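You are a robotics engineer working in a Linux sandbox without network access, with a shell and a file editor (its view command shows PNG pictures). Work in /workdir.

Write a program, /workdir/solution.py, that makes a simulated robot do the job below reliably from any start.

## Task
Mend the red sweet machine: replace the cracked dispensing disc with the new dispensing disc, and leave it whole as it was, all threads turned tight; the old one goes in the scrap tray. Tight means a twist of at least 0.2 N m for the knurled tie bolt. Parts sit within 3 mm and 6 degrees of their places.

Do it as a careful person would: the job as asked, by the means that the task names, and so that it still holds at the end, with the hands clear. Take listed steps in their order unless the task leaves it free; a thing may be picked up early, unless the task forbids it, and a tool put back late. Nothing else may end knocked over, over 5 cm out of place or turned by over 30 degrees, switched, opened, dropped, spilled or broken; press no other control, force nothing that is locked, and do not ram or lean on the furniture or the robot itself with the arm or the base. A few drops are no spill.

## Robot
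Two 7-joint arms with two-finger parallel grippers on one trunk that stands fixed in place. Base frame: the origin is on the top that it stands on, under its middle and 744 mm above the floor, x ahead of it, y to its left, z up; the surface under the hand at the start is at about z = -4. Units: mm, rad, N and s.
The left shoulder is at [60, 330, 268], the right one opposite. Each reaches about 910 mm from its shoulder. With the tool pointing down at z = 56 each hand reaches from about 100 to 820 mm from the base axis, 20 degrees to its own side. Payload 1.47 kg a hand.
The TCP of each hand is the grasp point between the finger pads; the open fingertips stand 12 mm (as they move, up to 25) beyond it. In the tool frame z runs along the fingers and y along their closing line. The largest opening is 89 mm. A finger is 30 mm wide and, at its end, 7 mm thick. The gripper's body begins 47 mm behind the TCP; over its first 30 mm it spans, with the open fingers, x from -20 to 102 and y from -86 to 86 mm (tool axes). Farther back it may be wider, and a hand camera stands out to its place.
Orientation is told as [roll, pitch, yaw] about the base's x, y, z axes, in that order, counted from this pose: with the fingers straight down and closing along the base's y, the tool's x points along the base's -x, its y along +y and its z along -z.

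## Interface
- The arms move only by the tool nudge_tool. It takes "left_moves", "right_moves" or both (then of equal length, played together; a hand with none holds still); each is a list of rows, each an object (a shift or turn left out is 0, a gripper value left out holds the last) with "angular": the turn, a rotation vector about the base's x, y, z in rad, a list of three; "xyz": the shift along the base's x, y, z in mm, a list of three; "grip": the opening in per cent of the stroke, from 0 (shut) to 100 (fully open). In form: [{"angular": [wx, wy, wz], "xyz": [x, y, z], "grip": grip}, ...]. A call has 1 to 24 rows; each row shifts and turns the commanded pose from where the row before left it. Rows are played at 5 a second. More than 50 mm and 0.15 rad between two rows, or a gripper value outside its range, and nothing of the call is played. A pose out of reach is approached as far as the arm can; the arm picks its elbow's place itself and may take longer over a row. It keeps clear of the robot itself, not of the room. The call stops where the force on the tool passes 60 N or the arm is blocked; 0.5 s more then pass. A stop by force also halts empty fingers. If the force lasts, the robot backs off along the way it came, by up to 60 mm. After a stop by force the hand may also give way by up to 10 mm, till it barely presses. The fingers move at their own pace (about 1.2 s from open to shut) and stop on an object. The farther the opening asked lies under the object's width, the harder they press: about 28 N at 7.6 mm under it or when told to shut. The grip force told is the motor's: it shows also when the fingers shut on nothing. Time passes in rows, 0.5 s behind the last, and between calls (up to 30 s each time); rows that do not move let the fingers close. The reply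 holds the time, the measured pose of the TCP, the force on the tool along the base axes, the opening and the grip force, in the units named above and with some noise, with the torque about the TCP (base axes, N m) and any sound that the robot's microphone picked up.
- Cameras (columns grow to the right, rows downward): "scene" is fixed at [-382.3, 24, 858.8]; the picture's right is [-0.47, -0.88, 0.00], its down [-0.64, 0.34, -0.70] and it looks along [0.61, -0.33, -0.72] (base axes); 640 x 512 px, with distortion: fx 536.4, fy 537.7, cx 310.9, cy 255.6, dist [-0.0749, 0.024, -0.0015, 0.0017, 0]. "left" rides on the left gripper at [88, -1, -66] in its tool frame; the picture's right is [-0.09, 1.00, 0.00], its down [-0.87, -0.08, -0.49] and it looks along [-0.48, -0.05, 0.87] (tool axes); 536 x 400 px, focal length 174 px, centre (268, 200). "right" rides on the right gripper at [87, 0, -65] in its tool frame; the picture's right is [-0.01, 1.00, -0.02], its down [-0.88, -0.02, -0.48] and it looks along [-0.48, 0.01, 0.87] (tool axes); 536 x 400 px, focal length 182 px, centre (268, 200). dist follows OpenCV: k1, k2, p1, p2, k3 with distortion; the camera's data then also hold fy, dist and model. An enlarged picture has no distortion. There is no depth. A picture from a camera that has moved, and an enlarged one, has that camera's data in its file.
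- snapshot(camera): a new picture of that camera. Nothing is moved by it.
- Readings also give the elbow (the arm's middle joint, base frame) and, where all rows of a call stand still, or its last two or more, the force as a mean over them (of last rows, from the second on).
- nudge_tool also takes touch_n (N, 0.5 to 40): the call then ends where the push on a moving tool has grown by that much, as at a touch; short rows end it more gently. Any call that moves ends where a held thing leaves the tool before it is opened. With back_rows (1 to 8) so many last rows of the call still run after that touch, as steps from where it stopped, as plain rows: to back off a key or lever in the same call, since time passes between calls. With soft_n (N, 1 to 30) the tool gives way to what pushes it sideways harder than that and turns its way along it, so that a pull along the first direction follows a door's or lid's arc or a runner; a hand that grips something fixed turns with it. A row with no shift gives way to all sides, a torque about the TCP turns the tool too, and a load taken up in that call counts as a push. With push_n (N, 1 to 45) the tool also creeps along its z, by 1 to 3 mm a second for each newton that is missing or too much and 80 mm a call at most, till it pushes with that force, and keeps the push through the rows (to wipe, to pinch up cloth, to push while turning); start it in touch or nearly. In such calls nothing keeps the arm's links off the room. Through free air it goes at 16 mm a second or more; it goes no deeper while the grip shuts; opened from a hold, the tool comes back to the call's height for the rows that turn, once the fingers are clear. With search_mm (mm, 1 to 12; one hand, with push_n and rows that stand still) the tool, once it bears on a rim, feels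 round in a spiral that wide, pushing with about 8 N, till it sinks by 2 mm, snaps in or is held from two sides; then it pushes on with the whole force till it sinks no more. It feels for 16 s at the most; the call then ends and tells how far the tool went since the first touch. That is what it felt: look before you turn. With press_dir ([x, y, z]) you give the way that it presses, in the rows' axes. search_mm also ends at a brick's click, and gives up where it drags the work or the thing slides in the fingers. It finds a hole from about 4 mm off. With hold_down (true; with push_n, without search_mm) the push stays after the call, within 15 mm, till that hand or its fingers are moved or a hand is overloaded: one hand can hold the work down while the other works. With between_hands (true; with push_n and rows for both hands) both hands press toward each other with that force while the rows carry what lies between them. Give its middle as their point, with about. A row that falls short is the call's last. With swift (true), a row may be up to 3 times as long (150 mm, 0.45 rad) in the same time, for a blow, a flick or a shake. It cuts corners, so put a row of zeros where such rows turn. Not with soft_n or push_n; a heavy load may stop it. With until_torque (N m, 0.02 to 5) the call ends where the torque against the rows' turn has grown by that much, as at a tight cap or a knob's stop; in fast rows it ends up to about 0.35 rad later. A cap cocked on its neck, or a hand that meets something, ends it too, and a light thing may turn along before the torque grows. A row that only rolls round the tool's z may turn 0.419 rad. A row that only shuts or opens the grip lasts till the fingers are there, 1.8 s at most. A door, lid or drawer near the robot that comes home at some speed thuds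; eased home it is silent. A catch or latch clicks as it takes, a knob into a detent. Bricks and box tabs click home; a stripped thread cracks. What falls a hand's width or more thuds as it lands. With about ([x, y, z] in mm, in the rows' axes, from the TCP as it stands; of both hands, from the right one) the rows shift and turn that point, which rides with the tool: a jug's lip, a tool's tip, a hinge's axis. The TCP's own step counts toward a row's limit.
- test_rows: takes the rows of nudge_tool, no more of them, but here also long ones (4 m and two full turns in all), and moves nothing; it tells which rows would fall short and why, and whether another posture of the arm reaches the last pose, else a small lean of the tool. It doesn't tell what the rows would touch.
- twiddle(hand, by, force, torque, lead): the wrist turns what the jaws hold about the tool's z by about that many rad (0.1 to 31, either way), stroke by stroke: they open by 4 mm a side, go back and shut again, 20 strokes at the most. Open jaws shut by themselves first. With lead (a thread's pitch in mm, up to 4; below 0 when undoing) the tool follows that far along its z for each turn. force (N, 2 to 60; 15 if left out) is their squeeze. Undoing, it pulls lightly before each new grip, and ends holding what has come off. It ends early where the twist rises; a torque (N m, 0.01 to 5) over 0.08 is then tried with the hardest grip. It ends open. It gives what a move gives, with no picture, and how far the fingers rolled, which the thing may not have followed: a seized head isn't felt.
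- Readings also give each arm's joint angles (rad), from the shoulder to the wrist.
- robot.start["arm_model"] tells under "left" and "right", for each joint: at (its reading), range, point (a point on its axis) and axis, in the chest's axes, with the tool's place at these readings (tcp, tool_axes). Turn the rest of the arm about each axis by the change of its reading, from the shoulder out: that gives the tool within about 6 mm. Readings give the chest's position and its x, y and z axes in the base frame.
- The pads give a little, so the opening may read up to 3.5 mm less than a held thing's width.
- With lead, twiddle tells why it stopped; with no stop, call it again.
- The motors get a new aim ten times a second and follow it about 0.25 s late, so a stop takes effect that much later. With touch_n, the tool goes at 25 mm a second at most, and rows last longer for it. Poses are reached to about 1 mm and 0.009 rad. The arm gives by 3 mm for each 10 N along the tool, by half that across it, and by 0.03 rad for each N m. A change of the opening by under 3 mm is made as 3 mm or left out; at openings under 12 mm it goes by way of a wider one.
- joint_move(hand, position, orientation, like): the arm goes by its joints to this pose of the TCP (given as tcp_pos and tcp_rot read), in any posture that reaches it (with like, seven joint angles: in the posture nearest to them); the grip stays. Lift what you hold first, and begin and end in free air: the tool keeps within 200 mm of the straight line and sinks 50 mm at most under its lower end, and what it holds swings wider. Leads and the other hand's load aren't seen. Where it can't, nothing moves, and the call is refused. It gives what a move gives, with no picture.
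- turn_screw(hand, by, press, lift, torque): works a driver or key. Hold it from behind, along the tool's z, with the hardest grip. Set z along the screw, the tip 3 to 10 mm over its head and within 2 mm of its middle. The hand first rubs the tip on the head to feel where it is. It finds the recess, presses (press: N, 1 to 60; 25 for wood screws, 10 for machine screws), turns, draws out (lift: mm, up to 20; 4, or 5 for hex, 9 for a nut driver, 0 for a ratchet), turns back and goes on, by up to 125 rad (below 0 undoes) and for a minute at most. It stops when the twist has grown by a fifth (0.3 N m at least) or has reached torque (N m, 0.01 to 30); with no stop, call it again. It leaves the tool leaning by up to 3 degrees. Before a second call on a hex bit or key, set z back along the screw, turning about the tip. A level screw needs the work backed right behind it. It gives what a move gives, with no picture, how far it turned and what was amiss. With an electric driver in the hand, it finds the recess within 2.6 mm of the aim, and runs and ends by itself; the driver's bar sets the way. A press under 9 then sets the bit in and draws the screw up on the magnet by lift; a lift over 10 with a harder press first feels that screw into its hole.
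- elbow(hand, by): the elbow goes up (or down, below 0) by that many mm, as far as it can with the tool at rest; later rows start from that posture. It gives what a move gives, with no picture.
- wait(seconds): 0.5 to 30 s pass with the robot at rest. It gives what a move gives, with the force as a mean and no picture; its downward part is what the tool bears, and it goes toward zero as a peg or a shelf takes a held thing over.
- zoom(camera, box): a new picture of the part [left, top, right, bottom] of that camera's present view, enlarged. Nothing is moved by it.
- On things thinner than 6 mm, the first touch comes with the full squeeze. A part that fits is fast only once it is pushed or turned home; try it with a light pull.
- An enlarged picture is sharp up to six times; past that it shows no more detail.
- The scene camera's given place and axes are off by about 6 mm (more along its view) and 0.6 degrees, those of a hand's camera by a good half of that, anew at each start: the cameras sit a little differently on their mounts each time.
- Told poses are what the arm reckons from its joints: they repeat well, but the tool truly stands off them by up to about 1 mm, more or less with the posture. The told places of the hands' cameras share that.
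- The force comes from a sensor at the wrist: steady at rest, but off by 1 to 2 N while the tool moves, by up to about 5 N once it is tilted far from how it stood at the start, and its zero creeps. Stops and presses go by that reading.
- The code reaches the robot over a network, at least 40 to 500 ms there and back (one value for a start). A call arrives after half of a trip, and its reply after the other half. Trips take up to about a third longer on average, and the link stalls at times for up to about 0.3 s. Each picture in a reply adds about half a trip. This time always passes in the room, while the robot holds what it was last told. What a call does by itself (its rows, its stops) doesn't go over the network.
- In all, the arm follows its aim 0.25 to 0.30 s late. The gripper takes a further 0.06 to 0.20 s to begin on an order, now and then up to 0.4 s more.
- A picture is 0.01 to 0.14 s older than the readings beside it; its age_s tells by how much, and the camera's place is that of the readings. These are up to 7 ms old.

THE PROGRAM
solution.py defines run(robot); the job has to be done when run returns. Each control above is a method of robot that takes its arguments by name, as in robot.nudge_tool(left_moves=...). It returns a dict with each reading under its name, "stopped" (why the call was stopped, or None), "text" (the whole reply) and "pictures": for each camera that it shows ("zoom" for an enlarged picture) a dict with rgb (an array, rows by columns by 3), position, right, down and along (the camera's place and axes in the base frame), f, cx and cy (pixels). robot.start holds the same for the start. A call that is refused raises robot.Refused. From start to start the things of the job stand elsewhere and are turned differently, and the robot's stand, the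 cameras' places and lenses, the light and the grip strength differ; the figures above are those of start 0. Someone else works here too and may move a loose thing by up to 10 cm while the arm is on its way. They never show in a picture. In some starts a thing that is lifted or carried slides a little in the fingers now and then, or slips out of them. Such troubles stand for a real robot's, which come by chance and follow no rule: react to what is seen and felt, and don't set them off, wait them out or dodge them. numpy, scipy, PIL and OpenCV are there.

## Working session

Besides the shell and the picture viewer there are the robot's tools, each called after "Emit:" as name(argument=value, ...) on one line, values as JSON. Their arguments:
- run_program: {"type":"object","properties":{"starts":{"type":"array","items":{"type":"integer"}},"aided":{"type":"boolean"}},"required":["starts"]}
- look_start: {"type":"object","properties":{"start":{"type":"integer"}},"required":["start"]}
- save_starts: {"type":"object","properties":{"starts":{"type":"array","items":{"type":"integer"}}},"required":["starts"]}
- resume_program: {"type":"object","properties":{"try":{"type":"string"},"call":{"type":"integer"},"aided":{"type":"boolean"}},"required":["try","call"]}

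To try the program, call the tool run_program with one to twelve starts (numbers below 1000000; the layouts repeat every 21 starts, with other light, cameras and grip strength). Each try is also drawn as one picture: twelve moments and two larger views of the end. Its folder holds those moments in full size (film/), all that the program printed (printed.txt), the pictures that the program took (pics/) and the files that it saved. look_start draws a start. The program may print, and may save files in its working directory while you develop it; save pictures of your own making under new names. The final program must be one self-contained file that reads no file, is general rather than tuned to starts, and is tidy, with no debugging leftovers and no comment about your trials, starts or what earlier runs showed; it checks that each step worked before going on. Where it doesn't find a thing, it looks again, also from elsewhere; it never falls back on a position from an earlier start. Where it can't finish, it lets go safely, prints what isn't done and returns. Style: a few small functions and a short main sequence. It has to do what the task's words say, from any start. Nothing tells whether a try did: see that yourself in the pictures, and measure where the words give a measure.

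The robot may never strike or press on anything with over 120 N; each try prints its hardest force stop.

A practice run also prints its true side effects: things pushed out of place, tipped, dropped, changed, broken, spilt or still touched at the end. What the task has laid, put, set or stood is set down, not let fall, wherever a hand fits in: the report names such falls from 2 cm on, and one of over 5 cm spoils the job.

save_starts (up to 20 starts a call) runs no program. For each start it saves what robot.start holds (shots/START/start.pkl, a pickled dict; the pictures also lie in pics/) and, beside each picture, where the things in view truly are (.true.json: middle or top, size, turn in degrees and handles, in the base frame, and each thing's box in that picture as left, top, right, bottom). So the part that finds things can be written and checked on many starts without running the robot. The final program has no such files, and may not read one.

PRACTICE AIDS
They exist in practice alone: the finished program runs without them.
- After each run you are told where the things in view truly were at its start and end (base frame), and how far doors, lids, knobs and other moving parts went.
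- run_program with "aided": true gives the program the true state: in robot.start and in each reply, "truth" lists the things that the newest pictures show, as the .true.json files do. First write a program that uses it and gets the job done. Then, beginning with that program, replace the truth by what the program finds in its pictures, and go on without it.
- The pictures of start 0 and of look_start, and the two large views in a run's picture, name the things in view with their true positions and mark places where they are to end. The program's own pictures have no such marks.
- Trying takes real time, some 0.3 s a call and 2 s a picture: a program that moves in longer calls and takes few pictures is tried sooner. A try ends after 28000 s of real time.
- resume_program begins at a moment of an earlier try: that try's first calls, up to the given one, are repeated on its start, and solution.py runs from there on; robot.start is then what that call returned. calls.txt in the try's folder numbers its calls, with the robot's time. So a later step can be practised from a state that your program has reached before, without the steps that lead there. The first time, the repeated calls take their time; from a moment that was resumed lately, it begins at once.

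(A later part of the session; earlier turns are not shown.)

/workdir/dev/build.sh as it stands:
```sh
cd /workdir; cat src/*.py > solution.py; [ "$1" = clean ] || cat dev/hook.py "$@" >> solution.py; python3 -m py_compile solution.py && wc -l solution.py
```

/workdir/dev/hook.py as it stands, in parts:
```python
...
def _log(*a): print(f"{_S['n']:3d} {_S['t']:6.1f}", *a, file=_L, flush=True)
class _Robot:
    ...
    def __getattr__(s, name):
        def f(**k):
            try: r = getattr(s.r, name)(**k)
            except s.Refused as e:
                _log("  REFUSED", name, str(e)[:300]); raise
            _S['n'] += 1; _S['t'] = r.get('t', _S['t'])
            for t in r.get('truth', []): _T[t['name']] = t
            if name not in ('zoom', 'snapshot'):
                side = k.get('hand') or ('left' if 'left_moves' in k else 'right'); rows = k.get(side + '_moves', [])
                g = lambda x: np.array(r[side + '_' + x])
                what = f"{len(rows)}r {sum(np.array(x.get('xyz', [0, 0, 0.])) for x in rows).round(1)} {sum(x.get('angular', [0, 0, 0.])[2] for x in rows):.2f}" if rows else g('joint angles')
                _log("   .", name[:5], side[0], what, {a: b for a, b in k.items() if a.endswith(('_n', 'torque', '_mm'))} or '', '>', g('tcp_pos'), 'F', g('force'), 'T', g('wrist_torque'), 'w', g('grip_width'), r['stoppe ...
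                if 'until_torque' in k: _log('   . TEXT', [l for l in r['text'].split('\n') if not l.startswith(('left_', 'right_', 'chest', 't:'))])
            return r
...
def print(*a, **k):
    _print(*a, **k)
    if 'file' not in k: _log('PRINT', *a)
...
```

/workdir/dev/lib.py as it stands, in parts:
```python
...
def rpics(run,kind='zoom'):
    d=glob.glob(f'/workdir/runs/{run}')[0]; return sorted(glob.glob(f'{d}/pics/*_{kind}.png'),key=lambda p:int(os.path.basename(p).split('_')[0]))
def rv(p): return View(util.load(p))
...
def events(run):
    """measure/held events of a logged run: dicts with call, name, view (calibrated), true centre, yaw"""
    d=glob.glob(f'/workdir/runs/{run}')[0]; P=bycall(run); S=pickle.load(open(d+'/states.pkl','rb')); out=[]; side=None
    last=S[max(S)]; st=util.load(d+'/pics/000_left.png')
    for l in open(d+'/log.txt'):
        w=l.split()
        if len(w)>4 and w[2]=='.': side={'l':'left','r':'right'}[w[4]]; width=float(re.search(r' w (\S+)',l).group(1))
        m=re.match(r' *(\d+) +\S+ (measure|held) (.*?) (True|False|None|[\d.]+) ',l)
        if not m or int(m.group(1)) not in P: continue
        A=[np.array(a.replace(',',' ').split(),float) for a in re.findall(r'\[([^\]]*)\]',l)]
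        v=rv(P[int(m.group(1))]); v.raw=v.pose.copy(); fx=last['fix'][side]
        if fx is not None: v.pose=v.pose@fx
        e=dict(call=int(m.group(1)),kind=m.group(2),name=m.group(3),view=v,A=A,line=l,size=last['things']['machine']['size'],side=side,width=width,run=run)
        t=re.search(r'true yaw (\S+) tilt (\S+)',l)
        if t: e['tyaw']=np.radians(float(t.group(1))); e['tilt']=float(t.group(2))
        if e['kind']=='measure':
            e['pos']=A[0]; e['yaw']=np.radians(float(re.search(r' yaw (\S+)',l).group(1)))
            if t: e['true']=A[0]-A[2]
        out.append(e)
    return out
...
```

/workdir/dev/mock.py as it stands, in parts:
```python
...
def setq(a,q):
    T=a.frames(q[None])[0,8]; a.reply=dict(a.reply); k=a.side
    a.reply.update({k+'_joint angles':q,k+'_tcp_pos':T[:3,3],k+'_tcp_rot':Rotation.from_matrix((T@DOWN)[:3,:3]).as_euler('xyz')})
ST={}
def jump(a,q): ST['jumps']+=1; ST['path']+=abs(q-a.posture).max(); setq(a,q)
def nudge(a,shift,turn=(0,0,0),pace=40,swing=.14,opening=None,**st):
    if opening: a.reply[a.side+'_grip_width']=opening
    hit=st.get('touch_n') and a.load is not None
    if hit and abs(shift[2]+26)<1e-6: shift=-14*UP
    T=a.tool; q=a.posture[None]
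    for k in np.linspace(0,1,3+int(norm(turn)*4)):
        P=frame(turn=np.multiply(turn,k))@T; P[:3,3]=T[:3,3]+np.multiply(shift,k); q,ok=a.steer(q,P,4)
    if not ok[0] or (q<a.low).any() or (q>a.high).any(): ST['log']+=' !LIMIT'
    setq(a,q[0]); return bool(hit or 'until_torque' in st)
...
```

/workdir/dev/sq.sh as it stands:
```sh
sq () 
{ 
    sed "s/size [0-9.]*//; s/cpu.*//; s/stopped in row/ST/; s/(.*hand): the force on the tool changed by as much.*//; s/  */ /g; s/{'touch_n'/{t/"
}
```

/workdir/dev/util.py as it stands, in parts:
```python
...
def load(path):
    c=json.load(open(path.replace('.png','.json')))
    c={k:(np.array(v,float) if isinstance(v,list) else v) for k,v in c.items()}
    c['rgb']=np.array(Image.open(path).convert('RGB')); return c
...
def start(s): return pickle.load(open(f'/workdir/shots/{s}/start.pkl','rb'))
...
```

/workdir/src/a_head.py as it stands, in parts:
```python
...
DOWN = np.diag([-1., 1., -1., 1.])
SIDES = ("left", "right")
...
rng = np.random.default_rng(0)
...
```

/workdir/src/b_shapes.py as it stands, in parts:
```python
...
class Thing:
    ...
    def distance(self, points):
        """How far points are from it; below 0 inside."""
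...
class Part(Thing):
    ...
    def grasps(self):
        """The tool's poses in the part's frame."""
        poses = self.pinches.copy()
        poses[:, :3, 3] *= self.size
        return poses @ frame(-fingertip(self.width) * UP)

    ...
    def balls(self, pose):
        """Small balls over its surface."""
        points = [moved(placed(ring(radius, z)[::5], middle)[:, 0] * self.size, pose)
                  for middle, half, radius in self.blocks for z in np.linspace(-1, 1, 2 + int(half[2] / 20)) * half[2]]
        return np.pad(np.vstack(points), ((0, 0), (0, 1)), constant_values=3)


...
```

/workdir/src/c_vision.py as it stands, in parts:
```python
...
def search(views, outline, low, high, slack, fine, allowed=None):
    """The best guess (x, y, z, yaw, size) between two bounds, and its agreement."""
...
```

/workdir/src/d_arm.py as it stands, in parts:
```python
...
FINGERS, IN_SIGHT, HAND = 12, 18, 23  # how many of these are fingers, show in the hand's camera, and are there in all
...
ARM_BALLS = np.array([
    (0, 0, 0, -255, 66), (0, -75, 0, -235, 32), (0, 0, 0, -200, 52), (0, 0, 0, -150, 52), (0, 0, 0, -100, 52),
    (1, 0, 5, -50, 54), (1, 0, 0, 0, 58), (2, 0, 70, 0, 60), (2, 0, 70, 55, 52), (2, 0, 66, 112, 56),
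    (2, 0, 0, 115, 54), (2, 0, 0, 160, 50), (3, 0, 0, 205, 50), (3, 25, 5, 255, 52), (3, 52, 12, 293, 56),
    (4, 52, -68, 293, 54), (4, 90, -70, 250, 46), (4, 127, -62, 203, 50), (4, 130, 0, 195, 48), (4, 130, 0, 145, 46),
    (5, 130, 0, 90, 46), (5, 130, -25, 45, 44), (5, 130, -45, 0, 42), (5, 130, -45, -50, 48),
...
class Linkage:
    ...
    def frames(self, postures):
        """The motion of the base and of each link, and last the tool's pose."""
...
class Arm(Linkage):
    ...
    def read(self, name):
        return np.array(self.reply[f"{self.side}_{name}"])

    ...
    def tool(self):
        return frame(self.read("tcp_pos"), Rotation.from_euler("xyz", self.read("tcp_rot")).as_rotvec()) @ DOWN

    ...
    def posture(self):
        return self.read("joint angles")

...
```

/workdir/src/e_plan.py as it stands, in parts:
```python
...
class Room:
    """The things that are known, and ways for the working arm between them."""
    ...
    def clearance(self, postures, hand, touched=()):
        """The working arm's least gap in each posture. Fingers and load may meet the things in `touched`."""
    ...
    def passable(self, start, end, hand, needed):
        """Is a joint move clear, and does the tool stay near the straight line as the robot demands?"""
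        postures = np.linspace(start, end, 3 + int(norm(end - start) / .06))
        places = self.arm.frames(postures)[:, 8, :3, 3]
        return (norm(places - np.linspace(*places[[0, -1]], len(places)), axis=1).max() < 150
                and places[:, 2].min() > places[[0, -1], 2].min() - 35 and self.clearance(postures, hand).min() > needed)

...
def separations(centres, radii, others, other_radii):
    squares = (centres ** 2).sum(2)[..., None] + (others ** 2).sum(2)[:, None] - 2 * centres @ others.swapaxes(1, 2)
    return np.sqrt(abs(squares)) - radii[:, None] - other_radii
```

```bash
cd /workdir; cat >> dev/lib.py <<'EOF'
class FakeR:
    class Refused(Exception): pass
    def __init__(s,start): s.start=start
def putq(a,q,w=None):
    T=a.frames(np.array(q)[None])[0,8]; a.reply=dict(a.reply); k=a.side
    a.reply.update({k+'_joint angles':np.array(q),k+'_tcp_pos':T[:3,3],k+'_tcp_rot':Rotation.from_matrix((T@DOWN)[:3,:3]).as_euler('xyz')})
    if w is not None: a.reply[k+'_grip_width']=w
def room_at(run,call):
    d=glob.glob(f'/workdir/runs/{run}')[0]; S=pickle.load(open(d+'/states.pkl','rb')); st=S[max([k for k in S if k<=call] or [min(S)])]
    room=Room(FakeR(util.start(int(d.split('start')[-1])%21)))
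    if room.arm.side!=st['side']: room.arm,room.idle=room.idle,room.arm
    for t in room.things:
        for k,v in st['things'][t.name].items(): setattr(t,k,v)
    for a in room.arm,room.idle: a.camera_fix=st['fix'][a.side]
    for l in open(d+'/log.txt'):
        w=l.split()
        if len(w)>4 and w[3]=='joint' and int(w[0])<=call: putq(room.arm if w[4]==room.arm.side[0] else room.idle,np.array(re.search(r'\[([^\]]*)\]',l).group(1).split(),float),float(re.search(r' w (\S+)',l).group(1)))
    return room
def why(room,q,hand=None,touched=(),n=3):
    hand=room.arm.hand if hand is None else hand; c,r=room.arm.balls(np.array(q)[None],hand); out=[]; N=len(ARM_BALLS)
    links=np.r_[room.arm.links,np.full(len(hand),8)]; tips=(links==8)&~np.isin(np.arange(len(links))-N,range(FINGERS,HAND))
    for t in room.things:
        if t.pose is None or t is room.arm.load: continue
        g=t.distance(c[0])-r; g[links<=1]=999
        if t in touched: g[tips]=999
        out.append((round(float(g.min())),t.name,int(g.argmin())))
    o,ro=room.idle.balls(room.idle.posture[None],room.idle.hand); g=separations(c,r,o,ro)[0].min(1)-20; out.append((round(float(g.min())),'idle',int(g.argmin())))
    g=separations(c,r,c[:,:N],r[:N])[0]; g[~(links[:,None]-room.arm.links>2)]=999; out.append((round(float(g.min())),'own',tuple(map(int,np.unravel_index(g.argmin(),g.shape)))))
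    g=(np.minimum(q-room.arm.low,room.arm.high-q)-.12)*200; out.append((round(g.min()),'limit',int(g.argmin())+1))
    return sorted(out,key=lambda x:x[0])[:n]
EOF
cat > /tmp/a.py <<'EOF'
exec(open('/workdir/dev/lib.py').read())
room=room_at('017_start2',329); print(room.arm.low,room.arm.high)
for q in np.linspace(room.arm.posture,[1.42,.31,1.43,1.98,-.14,2.65,-2.22],6): print(q,why(room,q))
print(room.idle.posture,room.idle.tool[:3,3])
EOF
python3 /tmp/a.py; ls runs/017_start2/film; source dev/sq.sh; grep -B3 -A22 "PRINT Trying again: the robot ref" runs/017_start0/log.txt | sq | cut -c1-190 | grep -v nudge; grep -c REFUSED runs/017*/log.txt
```

```text
[-3.05 -2.02 -3.05 -0.05 -3.05 -1.66 -3.05] [3.05 2.06 3.05 3.16 3.05 3.11 3.05]
[ 1.58 -0.36  0.12  1.49 -0.3   2.09 -3.05] [(-23, 'limit', 7), (24, 'wall', 9), (37, 'own', (48, 23))]
[ 1.55 -0.23  0.38  1.59 -0.27  2.2  -2.88] [(-15, 'robot', 25), (10, 'limit', 7), (34, 'wall', 9)]
[ 1.52 -0.09  0.64  1.69 -0.24  2.31 -2.72] [(-61, 'robot', 23), (37, 'own', (48, 23)), (43, 'limit', 7)]
[ 1.48  0.04  0.91  1.78 -0.2   2.43 -2.55] [(-8, 'robot', 22), (37, 'own', (48, 23)), (38, 'wall', 24)]
[ 1.45  0.18  1.17  1.88 -0.17  2.54 -2.39] [(-28, 'wall', 25), (37, 'own', (48, 23)), (59, 'robot', 21)]
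[ 1.42  0.31  1.43  1.98 -0.14  2.65 -2.22] [(-98, 'wall', 25), (14, 'own', (34, 9)), (63, 'robot', 17)]
[ 2.43 -0.68  0.66  1.97  0.4   1.73  2.69] [-249.6   442.36  398.62]
00_0s.png
01_47s.png
02_77s.png
03_104s.png
04_129s.png
05_163s.png
06_207s.png
07_260s.png
08_323s.png
09_405s.png
10_502s.png
11_605s.png
 82 167.5 REFUSED joint_move it found no way there; nothing moved
 82 167.5 REFUSED joint_move it found no way there; nothing moved
 82 167.5 REFUSED joint_move it found no way there; nothing moved
 82 167.5 PRINT Trying again: the robot refuses every way that was tried.
 82 167.5 REFUSED joint_move it found no way there; nothing moved
 82 167.5 REFUSED joint_move it found no way there; nothing moved
 82 167.5 REFUSED joint_move it found no way there; nothing moved
 82 167.5 REFUSED joint_move it found no way there; nothing moved
 83 172.7 . joint r [ 0.76 0.02 -0.01 2.02 0.52 1.46 -2.28] > [270.8 25.7 243.4] F [ 0. -0.6 -0.3] T [ 0.07 -0.01 -0.06] w 27.6 
 84 174.0 . joint r [ 0.87 0.06 0.11 2.24 0.66 1.1 -2.18] > [195.3 77.1 159.1] F [-0.1 -0.6 -0.5] T [ 0.07 0. -0.04] w 27.6 
 89 181.5 . joint r [ 0.87 0.06 0.11 2.24 0.66 1.11 -2.19] > [196.3 76.6 159.3] F [ 0. -0.6 0. ] T [ 0.06 0. -0.06] w 40.4 
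 90 181.5 measure tie bolt True score 0.36 [180.38 82.45 9.77] yaw -20.2 moved [ 1.29 -0.84 0. ] err [ 1.07 0.84 -0.02] true yaw -120.0 tilt 84 z [-21.0, 31.0] 
 94 186.7 held tie bolt None [-0.26 1.73 -1.09] [0.33] err [ 0.14 -0.97 -0.02] true yaw -126.0 tilt 84 z [-19.0, 29.0]
 96 190.8 . joint r [ 0.82 0.06 0.15 2.24 0.66 1.1 -2.19] > [195.5 76.6 159.5] F [-0.1 -0.5 -0.3] T [ 0.06 0. -0.05] w 27.6 
 97 190.8 held tie bolt None [-0.06 1.6 -3.55] [1.63] err [-0.53 -1.23 -0.08] true yaw -125.0 tilt 85 z [115.0, 163.0]
runs/017_start0/log.txt:9
runs/017_start1/log.txt:0
runs/017_start10/log.txt:0
runs/017_start2/log.txt:0
runs/017_start3/log.txt:0
runs/017_start5/log.txt:0
runs/017_start6/log.txt:0
runs/017_start9/log.txt:4
```

View /workdir/runs/017_start2/film.png

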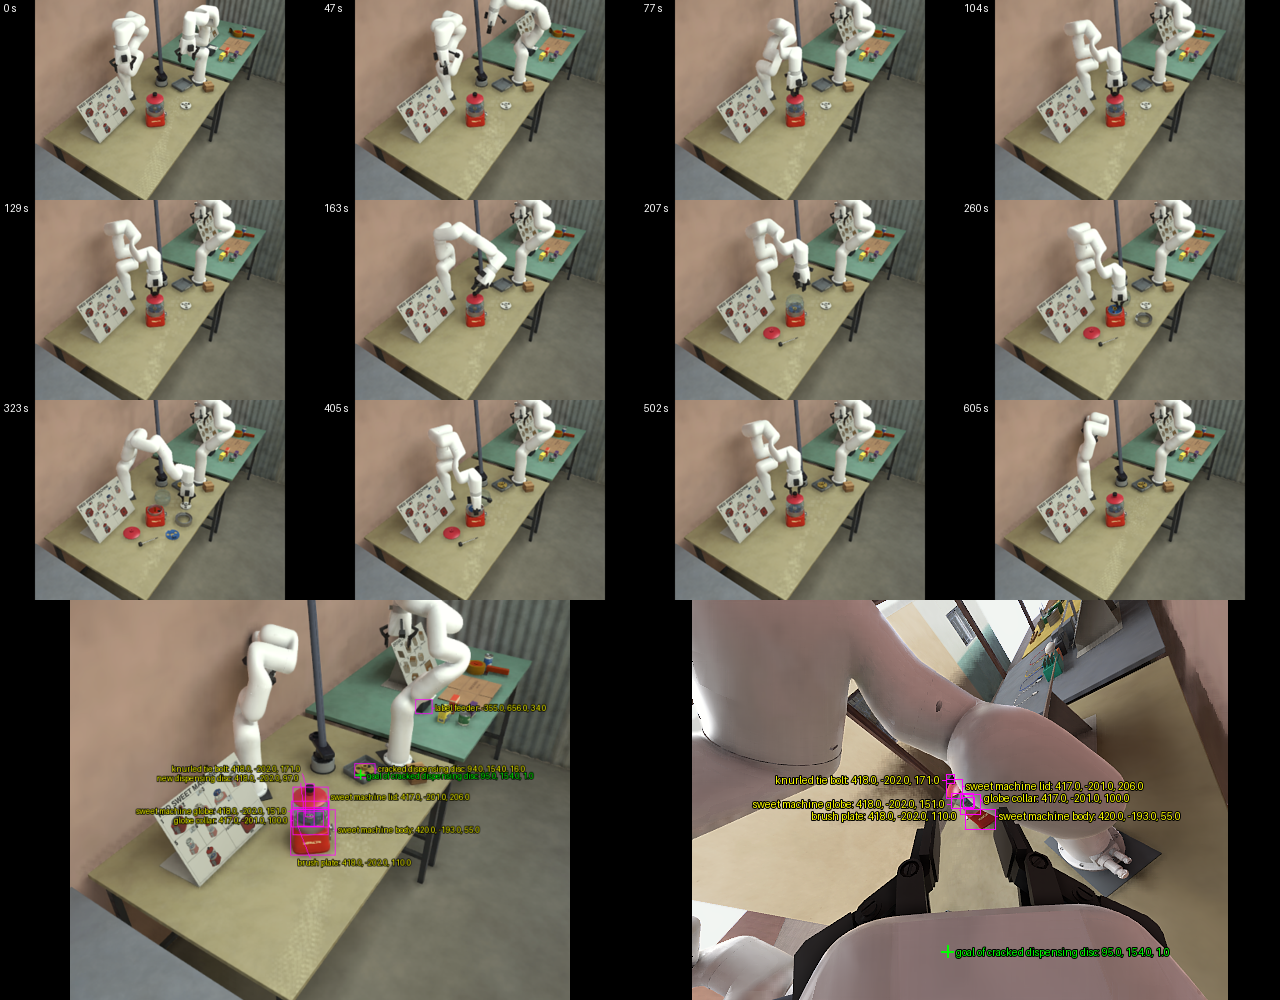

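```bash
cd /workdir; source dev/sq.sh; grep "joint\|REFUSED" runs/017_start0/log.txt | sq | cut -c1-130 | awk '$1>70 && $1<84' | uniq -c;  grep "joint\|REFUSED" runs/017_start9/log.txt | sq | cut -c1-130 | grep -B1 -A3 REFUSED | uniq -c; sed -n 80,96p runs/017_start0/calls.txt | tr '\n' ';'
```

```text
      1  75 157.8 . joint r [ 1.41 -0.26 -0.02 2.02 -0.35 2.19 -0.44] > [ 181.1 -145.3 364.9] F [ 0.8 -0.3 1.3] T [ 0.18 0.1 -0.1 ] w 40.0
      1  82 167.5 . joint r [ 1.11 0.01 -0.17 1.66 -0.29 2.31 -0.38] > [ 274.1 -147.8 392.9] F [ 0.9 -0.6 1. ] T [ 0.19 0.03 -0.12] w 27.6
      9  82 167.5 REFUSED joint_move it found no way there; nothing moved
      1  83 172.7 . joint r [ 0.76 0.02 -0.01 2.02 0.52 1.46 -2.28] > [270.8 25.7 243.4] F [ 0. -0.6 -0.3] T [ 0.07 -0.01 -0.06] w 27.6 
      1  82 178.1 . joint l [ 0.84 -0.58 -0.74 2.33 0.35 0.63 2.13] > [530.6 250.2 376.8] F [-0.2 -0.3 -0.5] T [ 0.02 -0.03 0.02] w 29.6 
      4  82 178.1 REFUSED joint_move it found no way there; nothing moved
      1  83 184.1 . joint l [ 0.87 -0.43 -1.1 2.47 -0.13 0.36 -0.5 ] > [546.7 411.6 232.3] F [-0.1 -0.1 -1.1] T [-0.02 -0.07 -0.01] w 29.6
      1  84 185.7 . joint l [ 1.26 -0.56 -1.34 2.59 -0.22 0.3 -0.74] > [514.7 289.2 167.9] F [-0.2 0.1 -0.7] T [-0.02 -0.03 -0.01] w 29.6 
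      1  91 198.2 . joint l [ 0.8 0.05 -0.21 1.63 0.01 1.46 -0.98] > [467. 56. 350.8] F [ 0.1 0. -0.3] T [ 0. 0. -0.01] w 42.4 
80 163.2 s zoom;81 166.0 s nudge_tool;82 167.5 s joint_move;83 172.7 s joint_move;84 174.0 s joint_move;85 175.5 s nudge_tool;86 177.4 s nudge_tool;87 178.7 s nudge_tool;88 180.2 s nudge_tool;89 181.5 s joint_move;90 181.6 s zoom;91 183.3 s nudge_tool;92 185.2 s nudge_tool;93 186.7 s nudge_tool;94 186.9 s zoom;95 189.7 s nudge_tool;96 190.8 s joint_move;
```

```bash
cd /workdir; python3 - <<'EOF'
s=open('dev/hook.py').read()
s=s.replace('_log("  REFUSED", name, str(e)[:300])','_log("  REFUSED", name, np.array(k.get("like", 0)), np.array(k.get("position", 0)), str(e)[:300])')
s=s.replace("                if 'until_torque' in k: _log('   . TEXT'","                if 'like' in k: _log('   . dev', round(abs(g('joint angles') - k['like']).max(), 2), g('joint angles') - k['like'], g('tcp_pos') - k['position'])\n                if 'search_mm' in k: _log('   . TEXT'")
open('dev/hook.py','w').write(s)
s=open('dev/lib.py').read()
s=s.replace("if len(w)>4 and w[2]=='.':","if len(w)>4 and w[2]=='.' and w[3] not in('dev','TEXT'):")
open('dev/lib.py','w').write(s)
EOF
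cat > dev/mkresume.py <<'EOF'
"""mkresume.py run call > file: code that rebuilds the room for a resumed run"""
import sys,glob,pickle,base64
d=glob.glob(f'/workdir/runs/{sys.argv[1]}')[0]; S=pickle.load(open(d+'/states.pkl','rb')); st=S[max(k for k in S if k<=int(sys.argv[2]))]
print(f'''
def _room(robot):
    import base64
    st = _pickle.loads(base64.b64decode({base64.b64encode(pickle.dumps(st))!r}))
    start = dict(robot.start); start.update(robot.r.wait(seconds=.5)); start["pictures"] = {{s: robot.snapshot(camera=s)["pictures"][s] for s in SIDES}}
    start.setdefault("arm_model", {pickle.load(open('/workdir/shots/0/start.pkl','rb'))['arm_model']!r}); robot.start = start
    room = Room(robot)
    if room.arm.side != st['side']: room.arm, room.idle = room.idle, room.arm
    for t in room.things:
        for k, v in st['things'][t.name].items(): setattr(t, k, v)
    for a in room.arm, room.idle: a.camera_fix = st['fix'][a.side]
    return room
''')
EOF
python3 dev/mkresume.py 017_start0 82 > /tmp/r.py; cat >> /tmp/r.py <<'EOF'
def _run(robot):
    room=_room(robot); arm=room.arm; b=room.bolt; b.held=inv(b.grasps[0]); arm.load=b; q0=arm.posture; n=0
    def go(q,tag):
        a=arm.posture; P=arm.frames(np.linspace(a,q,20))[:,8]; t=_S['t']
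        try: arm.jump(q); r=f"dev {abs(arm.posture-q).max():.2f} t {_S['t']-t:.1f}"
        except Refusal: r='REFUSED'
        print(tag,q,P[-1,:3,3].round(),'tilt',np.degrees(np.arccos(-P[[0,-1],2,2])).round(),'bolt',np.degrees(np.arccos((P@b.held)[:,2,2])).max().round(),'clear',room.clearance(np.linspace(a,q,20),arm.hand).min().round(),r); return r!='REFUSED'
    while n<18:
        q=q0+rng.normal(0,(.15,.3,.5)[n%3],7)
        if room.passable(arm.posture,q,arm.hand,15):
            n+=1
            if go(q,'out'): go(q0,'  back')
EOF
bash dev/build.sh /tmp/r.py
```

```text
1207 solution.py
```

Emit:
resume_program(try="017_start0", call=82, aided=true)

```text
start 0: the program ran to its end; ended at 231 s after 39 calls; force stops 0; side effects: gum bolt is still touched; picture: runs/018_start0/film.png
truly, at the start (base frame, mm): sweet machine body middle [177.0, -164.0, 50.0], turned -53.0 degrees; new dispensing disc middle [90.0, -470.0, 9.0], turned 84.0 degrees; brush plate middle [184.0, -159.0, 99.0], turned -53.0 degrees; globe collar middle [184.0, -159.0, 91.0], turned -53.0 degrees; sweet machine globe middle [184.0, -159.0, 137.0], turned -53.0 degrees; sweet machine lid middle [184.0, -159.0, 188.0], turned -53.0 degrees; knurled tie bolt middle [184.0, -159.0, 156.0], turned -53.0 degrees; cracked dispensing disc middle [184.0, -159.0, 88.0], turned -53.0 degrees; gum scrap top [273.0, -561.0, 0.0], turned -74.0 degrees; leaflet middle [461.0, -29.0, 139.0], turned -70.0 degrees; scrap tray middle [273.0, -561.0, 11.0], turned -74.0 degrees
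truly, at the end (base frame, mm): sweet machine body middle [176.0, -164.0, 50.0], turned -53.0 degrees; new dispensing disc middle [90.0, -470.0, 9.0], turned 84.0 degrees; brush plate middle [183.0, -159.0, 99.0], turned -53.0 degrees; globe collar middle [183.0, -160.0, 91.0], turned -53.0 degrees; sweet machine globe middle [183.0, -160.0, 137.0], turned -53.0 degrees; sweet machine lid middle [183.0, -159.0, 189.0], turned -53.0 degrees; knurled tie bolt middle [269.0, -161.0, 322.0], turned 90.0 degrees; cracked dispensing disc middle [183.0, -159.0, 88.0], turned -53.0 degrees; gum scrap top [273.0, -561.0, 0.0], turned -74.0 degrees; leaflet middle [461.0, -29.0, 139.0], turned -70.0 degrees
2.31 -0.38] [ 273. -148.  393.] tilt [32. 50.] bolt 18.0 clear 37.0 dev 0.28 t 1.3
out [ 1.9  -0.21 -0.54  1.78  0.23  2.39 -0.67] [  67. -118.  423.] tilt [50. 51.] bolt 48.0 clear 37.0 dev 0.07 t 1.5
  back [ 1.11  0.01 -0.17  1.66 -0.29  2.31 -0.38] [ 273. -148.  393.] tilt [51. 50.] bolt 48.0 clear 37.0 dev 0.07 t 1.8
out [ 0.91 -0.21 -0.09  1.81 -0.31  2.14 -0.25] [ 294. -194.  397.] tilt [50. 38.] bolt 15.0 clear 37.0 dev 0.02 t 1.3
  back [ 1.11  0.01 -0.17  1.66 -0.29  2.31 -0.38] [ 273. -148.  393.] tilt [38. 50.] bolt 15.0 clear 37.0 dev 0.16 t 1.1
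out [ 0.73 -0.21  0.02  0.98 -0.17  2.13 -0.35] [ 311. -154.  645.] tilt [50. 16.] bolt 61.0 clear 37.0 dev 0.02 t 2.4
  back [ 1.11  0.01 -0.17  1.66 -0.29  2.31 -0.38] [ 273. -148.  393.] tilt [15. 50.] bolt 61.0 clear 37.0 dev 0.34 t 2.4
out [1.08 0.11 0.18 1.28 0.42 2.67 0.04] [ 73. -68. 500.] tilt [50. 55.] bolt 23.0 clear 32.0 dev 0.16 t 1.7
  back [ 1.11  0.01 -0.17  1.66 -0.29  2.31 -0.38] [ 273. -148.  393.] tilt [55. 50.] bolt 23.0 clear 33.0 dev 0.38 t 2.0
out [ 1.29  0.12 -0.04  1.67 -0.5   2.29 -0.49] [260. -89. 374.] tilt [50. 60.] bolt 11.0 clear 37.0 dev 0.04 t 1.5
  back [ 1.11  0.01 -0.17  1.66 -0.29  2.31 -0.38] [ 273. -148.  393.] tilt [60. 50.] bolt 11.0 clear 37.0 dev 0.03 t 1.1
out [ 0.69  0.08 -0.34  1.35 -0.6   2.39 -0.27] [ 386. -340.  483.] tilt [50. 49.] bolt 26.0 clear 37.0 dev 0.07 t 1.3
  back [ 1.11  0.01 -0.17  1.66 -0.29  2.31 -0.38] [ 273. -148.  393.] tilt [49. 50.] bolt 26.0 clear 37.0 dev 0.10 t 2.1
out [ 1.06 -0.4   0.37  1.51 -0.24  1.88 -0.63] [136. -15. 550.] tilt [50. 22.] bolt 48.0 clear 37.0 dev 0.02 t 1.7
  back [ 1.11  0.01 -0.17  1.66 -0.29  2.31 -0.38] [ 273. -148.  393.] tilt [22. 50.] bolt 48.0 clear 37.0 dev 0.10 t 2.3
out [ 1.11 -0.22 -0.12  1.64 -0.46  1.95 -0.3 ] [ 341. -120.  458.] tilt [50. 27.] bolt 36.0 clear 37.0 dev 0.10 t 1.3
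  back [ 1.11  0.01 -0.17  1.66 -0.29  2.31 -0.38] [ 273. -148.  393.] tilt [28. 50.] bolt 36.0 clear 37.0 dev 0.12 t 1.3
out [ 1.02 -0.15 -0.24  2.2  -0.3   2.33 -0.83] [ 211. -279.  331.] tilt [50. 73.] bolt 37.0 clear 17.0 dev 0.02 t 1.5
  back [ 1.11  0.01 -0.17  1.66 -0.29  2.31 -0.38] [ 273. -148.  393.] tilt [73. 50.] bolt 37.0 clear 15.0 dev 0.04 t 1.5
out [ 1.04 -0.73  0.35  0.69 -0.41  2.2  -0.9 ] [  36. -329.  793.] tilt [50. 60.] bolt 88.0 clear 37.0 dev 0.04 t 2.5
  back [ 1.11  0.01 -0.17  1.66 -0.29  2.31 -0.38] [ 273. -148.  393.] tilt [60. 50.] bolt 87.0 clear 37.0 dev 0.12 t 2.7
calls 38 t 230.7 cpu 1
```

```bash
cd /workdir; head -16 runs/018_start0/printed.txt | cut -c1-140; grep " dev " runs/018_start0/log.txt | sort -k5 -n -r | head -6
```

```text
out [ 1.13 -0.01 -0.07  1.67 -0.37  2.36 -0.18] [ 257. -147.  408.] tilt [50. 54.] bolt 13.0 clear 37.0 dev 0.04 t 170.3
  back [ 1.11  0.01 -0.17  1.66 -0.29  2.31 -0.38] [ 273. -148.  393.] tilt [54. 50.] bolt 13.0 clear 37.0 dev 0.01 t 1.1
out [ 1.4  -0.21 -0.55  1.47 -0.27  1.61 -0.44] [417. -60. 512.] tilt [50. 16.] bolt 60.0 clear 37.0 dev 0.08 t 1.7
  back [ 1.11  0.01 -0.17  1.66 -0.29  2.31 -0.38] [ 273. -148.  393.] tilt [17. 50.] bolt 60.0 clear 37.0 dev 0.20 t 1.6
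out [ 0.49 -0.36 -0.44  1.5  -0.08  2.83 -0.44] [ 167. -376.  543.] tilt [50. 49.] bolt 24.0 clear 18.0 dev 0.02 t 2.7
  back [ 1.11  0.01 -0.17  1.66 -0.29  2.31 -0.38] [ 273. -148.  393.] tilt [49. 50.] bolt 24.0 clear 18.0 dev 0.10 t 2.3
out [ 1.32 -0.09 -0.12  1.79 -0.27  2.19 -0.52] [ 217. -109.  374.] tilt [50. 45.] bolt 8.0 clear 37.0 dev 0.18 t 1.1
  back [ 1.11  0.01 -0.17  1.66 -0.29  2.31 -0.38] [ 273. -148.  393.] tilt [45. 50.] bolt 8.0 clear 37.0 dev 0.12 t 1.9
out [ 0.98  0.07 -0.47  1.6  -0.33  2.47 -0.31] [ 316. -263.  418.] tilt [50. 59.] bolt 11.0 clear 37.0 dev 0.22 t 1.2
  back [ 1.11  0.01 -0.17  1.66 -0.29  2.31 -0.38] [ 273. -148.  393.] tilt [59. 50.] bolt 11.0 clear 37.0 dev 0.15 t 2.1
out [ 1.29 -0.32 -0.23  2.05  0.46  1.68  0.38] [121.   3. 359.] tilt [50. 34.] bolt 31.0 clear 37.0 dev 0.05 t 1.8
  back [ 1.11  0.01 -0.17  1.66 -0.29  2.31 -0.38] [ 273. -148.  393.] tilt [34. 50.] bolt 31.0 clear 37.0 dev 0.09 t 2.7
out [ 1.32  0.12 -0.13  1.61 -0.07  2.6  -0.11] [ 159. -114.  412.] tilt [50. 68.] bolt 18.0 clear 36.0 dev 0.01 t 1.4
  back [ 1.11  0.01 -0.17  1.66 -0.29  2.31 -0.38] [ 273. -148.  393.] tilt [69. 50.] bolt 19.0 clear 36.0 dev 0.04 t 1.2
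out [ 1.51  0.11 -0.53  1.66 -0.09  1.92 -0.26] [284. -32. 319.] tilt [50. 32.] bolt 18.0 clear 37.0 dev 0.07 t 1.3
  back [ 1.11  0.01 -0.17  1.66 -0.29  2.31 -0.38] [ 273. -148.  393.] tilt [32. 50.] bolt 18.0 clear 37.0 dev 0.28 t 1.3
 26  209.9    . dev 0.38 [-0.38  0.    0.38 -0.    0.    0.    0.  ] [0.6  0.17 0.07]
 24  206.2    . dev 0.34 [-0.34  0.    0.34  0.   -0.    0.    0.  ] [0.1  0.07 0.17]
 18  195.7    . dev 0.28 [ 0.28 -0.   -0.28  0.   -0.    0.    0.  ] [-0.7  -0.13  0.27]
 11  183.9    . dev 0.22 [-0.21 -0.01  0.22 -0.   -0.    0.01  0.01] [-0.8  -0.52  0.17]
  6  174.7    . dev 0.2 [ 0.2  0.  -0.2  0.  -0.   0.  -0. ] [-0.   -0.13 -0.13]
  9  180.8    . dev 0.18 [-0.18 -0.    0.17  0.    0.01 -0.01 -0.02] [-0.11 -0.16  0.05]
```

```bash
cd /workdir; ls; wc -l src/* dev/*; cat src/a_head.py src/b_shapes.py
```

```text
__pycache__
dev
mont.py
pics
runs
shots
solution.py
src
start0
   65 src/a_head.py
  157 src/b_shapes.py
  128 src/c_vision.py
  154 src/d_arm.py
  142 src/e_plan.py
  160 src/f_find.py
  272 src/g_work.py
   35 src/h_main.py
   61 dev/base.py
    2 dev/both.sh
    1 dev/build.sh
    3 dev/cal10.npy
   19 dev/dbg_route.py
   11 dev/ed.py
   42 dev/fit0.py
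   69 dev/hook.py
   16 dev/kin0.py
   84 dev/lib.py
    5 dev/limit.py
   16 dev/mkresume.py
   68 dev/mock.py
   12 dev/model10.py
    4 dev/sq.sh
   41 dev/util.py
 1567 total
"""Mend the red sweet machine: take it apart, swap the dispensing disc, build it up again.

Lengths are in mm and angles in rad. A pose is a 4 x 4 matrix in the base frame.
"""
from dataclasses import dataclass
from itertools import product

import cv2
import numpy as np
from numpy.linalg import inv, norm
from scipy.optimize import least_squares
from scipy.sparse.csgraph import dijkstra
from scipy.spatial.transform import Rotation

PI = np.pi
UP = np.array([0., 0., 1.])
DOWN = np.diag([-1., 1., -1., 1.])
SIDES = ("left", "right")
TABLE = np.array([650, 420])  # half its length and depth
rng = np.random.default_rng(0)


class Trouble(Exception):
    """A step did not work."""


class Refusal(Trouble):
    """The robot would not make a move."""


def frame(place=(0, 0, 0), turn=(0, 0, 0)):
    pose = np.eye(4)
    pose[:3, :3], pose[:3, 3] = Rotation.from_rotvec(turn).as_matrix(), place
    return pose


def spin(angle):
    return frame(turn=angle * UP)


def lean(angle):
    return frame(turn=(0, angle, 0))


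def around(count):
    return np.linspace(0, 2 * PI, count, endpoint=False)


def raised(pose, height):
    return frame(height * UP) @ pose


def moved(points, pose):
    return points @ pose[:3, :3].T.astype(points.dtype) + pose[:3, 3].astype(points.dtype)


def yaw_of(pose):
    return np.arctan2(-pose[0, 1], pose[1, 1])


def apart(a, b):
    """Level distance between two poses."""
    return norm(a[..., :2, 3] - b[..., :2, 3], axis=-1)


# ---------------------------------------------------------------- what the things look like
# An outline is a list of edge points: place, direction of the edge, side from which it shows.

def ring(radius, z, facing=0, at=(0, 0)):
    """A level circle that shows from above (facing 0), from outside (1) or from inside (-1)."""
    angles = around(int(10 + radius * .8))
    out = np.stack([np.cos(angles), np.sin(angles), 0 * angles], 1)
    return np.stack([radius * out + (*at, z), np.cross(UP, out), facing * out + (not facing) * UP], 1)


def rings(*circles):
    return np.vstack([ring(*circle) for circle in circles])


def lines(corners, gap, facing=UP):
    """Straight edges from corner to corner."""
    edges = []
    for a, b in zip(np.array(corners[:-1], float), corners[1:]):
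        count = max(2, round(norm(b - a) / gap))
        edges += [(a + (b - a) * (k + .5) / count, (b - a) / norm(b - a), facing) for k in range(count)]
    return np.array(edges)


def oblong(x, y, z, gap):
    return lines([(x, y, z), (-x, y, z), (-x, -y, z), (x, -y, z), (x, y, z)], gap)


def placed(outline, pose):
    edges = outline @ pose[:3, :3].T
    edges[:, 0] += pose[:3, 3]
    return edges


def holes(radius, z, out, angles):
    return np.vstack([placed(ring(radius, z, at=(0, -out)), spin(angle)) for angle in angles])


def block(middle, half, radius=0, turn=(0, 0, 0)):
    """A solid to keep clear of: a box whose upright edges are rounded outward by `radius`."""
    return frame(middle, turn), np.float32(half), radius


def drum(radius, foot, top):
    return block((0, 0, (foot + top) / 2), (0, 0, (top - foot) / 2), radius)


def pinches(out, top, floor, angles, tilts):
    """Poses of the fingertips on a rim or stud `out` from a part's axis, reaching down to `floor`."""
    return np.array([spin(angle) @ frame((0, -out, top)) @ spin(flip) @ lean(tilt) @ DOWN
                     @ frame(UP * (top - floor - 14 * abs(np.sin(tilt))) / np.cos(tilt))
                     for angle, flip, tilt in product(angles, (0, PI) if out else (0,), tilts)])


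@dataclass(eq=False)
class Thing:
    """Something in the room. Its measures are those of middling size, and `size` scales them."""
    name: str
    outline: np.ndarray
    blocks: list
    repeat: float = 0  # the turn after which it looks the same again; 0 for a round thing
    pose: np.ndarray = None
    size: float = 1
    least: float = .2  # the agreement from which it counts as seen

    def edges(self, pose=None):
        return placed(self.outline * self.size, self.pose if pose is None else pose)

    def distance(self, points):
        """How far points are from it; below 0 inside."""
        gaps = []
        for middle, half, radius in self.blocks:
            x, y, z = np.moveaxis(abs(moved(moved(points, inv(self.pose)) / self.size, inv(middle))) - half, -1, 0)
            side = np.hypot(np.maximum(x, 0), np.maximum(y, 0)) + np.minimum(np.maximum(x, y), 0) - radius
            gaps.append(np.hypot(np.maximum(side, 0), np.maximum(z, 0)) + np.minimum(np.maximum(side, z), 0))
        return np.min(gaps, 0) * self.size


@dataclass(eq=False)
class Part(Thing):
    """A part of the machine."""
    seat: float = 0  # its height over the table when it is fitted
    rise: float = 0  # how far it has to rise to come free
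    width: float = 0  # between the fingers
    pinches: np.ndarray = None
    rest: tuple = (0, 0)  # its height and lean when it lies on the table
    yaw: float = 0  # how it was turned in the machine
    lost: bool = False
    held: np.ndarray = None  # its pose in the tool frame while it is carried
    seen: np.ndarray = None  # how far off that the camera showed it when it was taken

    @property
    def opening(self):
        return max(24, self.width * self.size + 13)

    @property
    def grasps(self):
        """The tool's poses in the part's frame."""
        poses = self.pinches.copy()
        poses[:, :3, 3] *= self.size
        return poses @ frame(-fingertip(self.width) * UP)

    def lying(self, place, yaw):
        return frame(place + self.rest[0] * self.size * UP) @ spin(yaw) @ lean(self.rest[1])

    def balls(self, pose):
        """Small balls over its surface."""
        points = [moved(placed(ring(radius, z)[::5], middle)[:, 0] * self.size, pose)
                  for middle, half, radius in self.blocks for z in np.linspace(-1, 1, 2 + int(half[2] / 20)) * half[2]]
        return np.pad(np.vstack(points), ((0, 0), (0, 1)), constant_values=3)


def machine_parts():
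    """The bolt, lid, globe, collar, brush plate and the two discs."""
    tilts = (0, -.3, .3, -.55, .55, .75)
    sides = [lines([(0, y * sign, low), (0, y * sign, high)], 4, (-1, 0, 0))
             for y, low, high in ((3, -123, -2), (14.5, 1, 15)) for sign in (1, -1)]
    knob = frame(8 * UP) @ lean(-.87) @ DOWN @ frame(6.5 * UP)
    disc = dict(outline=np.vstack([rings((40.5, 11.7), (12.8, 28.4), (8.1, 28.4)), holes(10.1, 11.7, 27, around(3))]),
                blocks=[drum(41, 0, 12), drum(13, 12, 29)], repeat=2 * PI / 3, seat=83.2, rise=31, width=24.5,
                pinches=pinches(0, 31, 15, around(12), tilts))
    return (
        Part("tie bolt", np.vstack([rings((14.3, 16), (14.3, 16, 1), (14.3, 0, 1), (3, -103.5, 1), (2.2, -122.6, 1)), *sides]),
             [drum(15, 0, 16), drum(3, -123, 0)], 2 * PI, seat=222.3, rise=118, width=29.2, pinches=knob[None],
             rest=(14.5, 1.476)),
        Part("lid", rings((56.75, 10.8), (13.7, 38.5), (5.2, 38.5)), [drum(57, 0, 22), drum(14, 22, 39)],
             seat=183.8, rise=8, width=26, pinches=pinches(0, 41, 27.5, around(12), tilts[:3])),
        Part("globe", rings((51, 83), (54, 83), (54, 71, 1), (51, 71, -1), (61.5, 54), (61.5, 29, 1), (51, 12, 1), (51, 0, -1)),
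             [drum(62, 0, 83)], least=.15, seat=107.8, rise=15, width=3.8, pinches=pinches(51.6, 84, 73.5, around(12), tilts[:3])),
        Part("collar", rings((58.85, 33.3), (56.25, 33.3), (43, 24.3), (58.85, 0, 1)),
             [drum(59, 0, 34)], seat=83.3, rise=40, width=17,
             pinches=pinches(49.5, 33, 19, (-2.3, -1.9, -1.5, 1.5, 1.9, 2.3), tilts[:3])),
        Part("brush plate", np.vstack([rings((45.8, 4), (14, 4)), holes(10.5, 4, 28.85, (-1.92, 1.92)),
                                       placed(oblong(12.4, 8.8, 25.6, 4), frame((0, -29.9, 0)))]), [drum(46, 0, 26)],
             2 * PI, seat=96.8, rise=15, width=17, pinches=pinches(29.9, 26, 16, [0], tilts[:3])),
        Part("cracked disc", **disc), Part("new disc", **disc))


def furnishings():
    """The table, wall, leaflet, scrap tray, bolt stand, machine body and the robot's own fixed parts."""
    board = [(-215, -99, 0), (215, -99, 0), (215, 54, 272), (-215, 54, 272), (-215, -99, 0)]
    rulings = [lines([(-200, y, z), (200, y, z)], 50, (0, -.87, .5)) for y, z in ((-52, 87), (-4, 165))]
    flank = lines([(33, -33, 62), (33, -33, 0), (33, 33, 0), (33, 33, 62)], 20, (1, 0, 0))
    neighbours = [lines([(x, -380, 0), (x, 380, 0)], 50) for x in (-710, 710)]
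    return (
        Thing("table", np.vstack([oblong(*TABLE, 0, 35), *neighbours]), [block((0, 0, -500), (3e3, 3e3, 500))], PI, least=.15),
        Thing("wall", None, [block((0, 895, 0), (3e3, 500, 3e3))] + [block((x, 0, 0), (500, 420, 300)) for x in (-1300, 1300)]),
        Thing("leaflet", np.vstack([lines(board, 30), *rulings]),
              [block((0, -18, 134), (228, 18, 170), turn=(-.51, 0, 0)), block((0, 45, 70), (228, 70, 80))], 2 * PI),
        Thing("scrap tray", oblong(75, 65, 30, 12), [block((0, 0, 16), (70, 60, 16), 10)], PI, least=.26),
        Thing("bolt stand", np.vstack([oblong(33, 33, 62, 8)] + [placed(flank, spin(angle)) for angle in around(4)]),
              [drum(55, 0, 75)], PI / 2),
        Thing("machine", rings((56.75, 194.6), (14.3, 238.3)), [drum(98, 0, 70), drum(78, 0, 84), drum(51, 84, 106)]),
        Thing("robot", None, [drum(54, 0, 100), block((-15, 0, 115), (45, 18, 42), 18),
                              block((-135, 0, 610), (0, 0, 520), 26, (0, -.264, 0))]
              + [block((60, y, 0), (80, 70, 8)) for y in (-330, 330)], pose=np.eye(4)))
```

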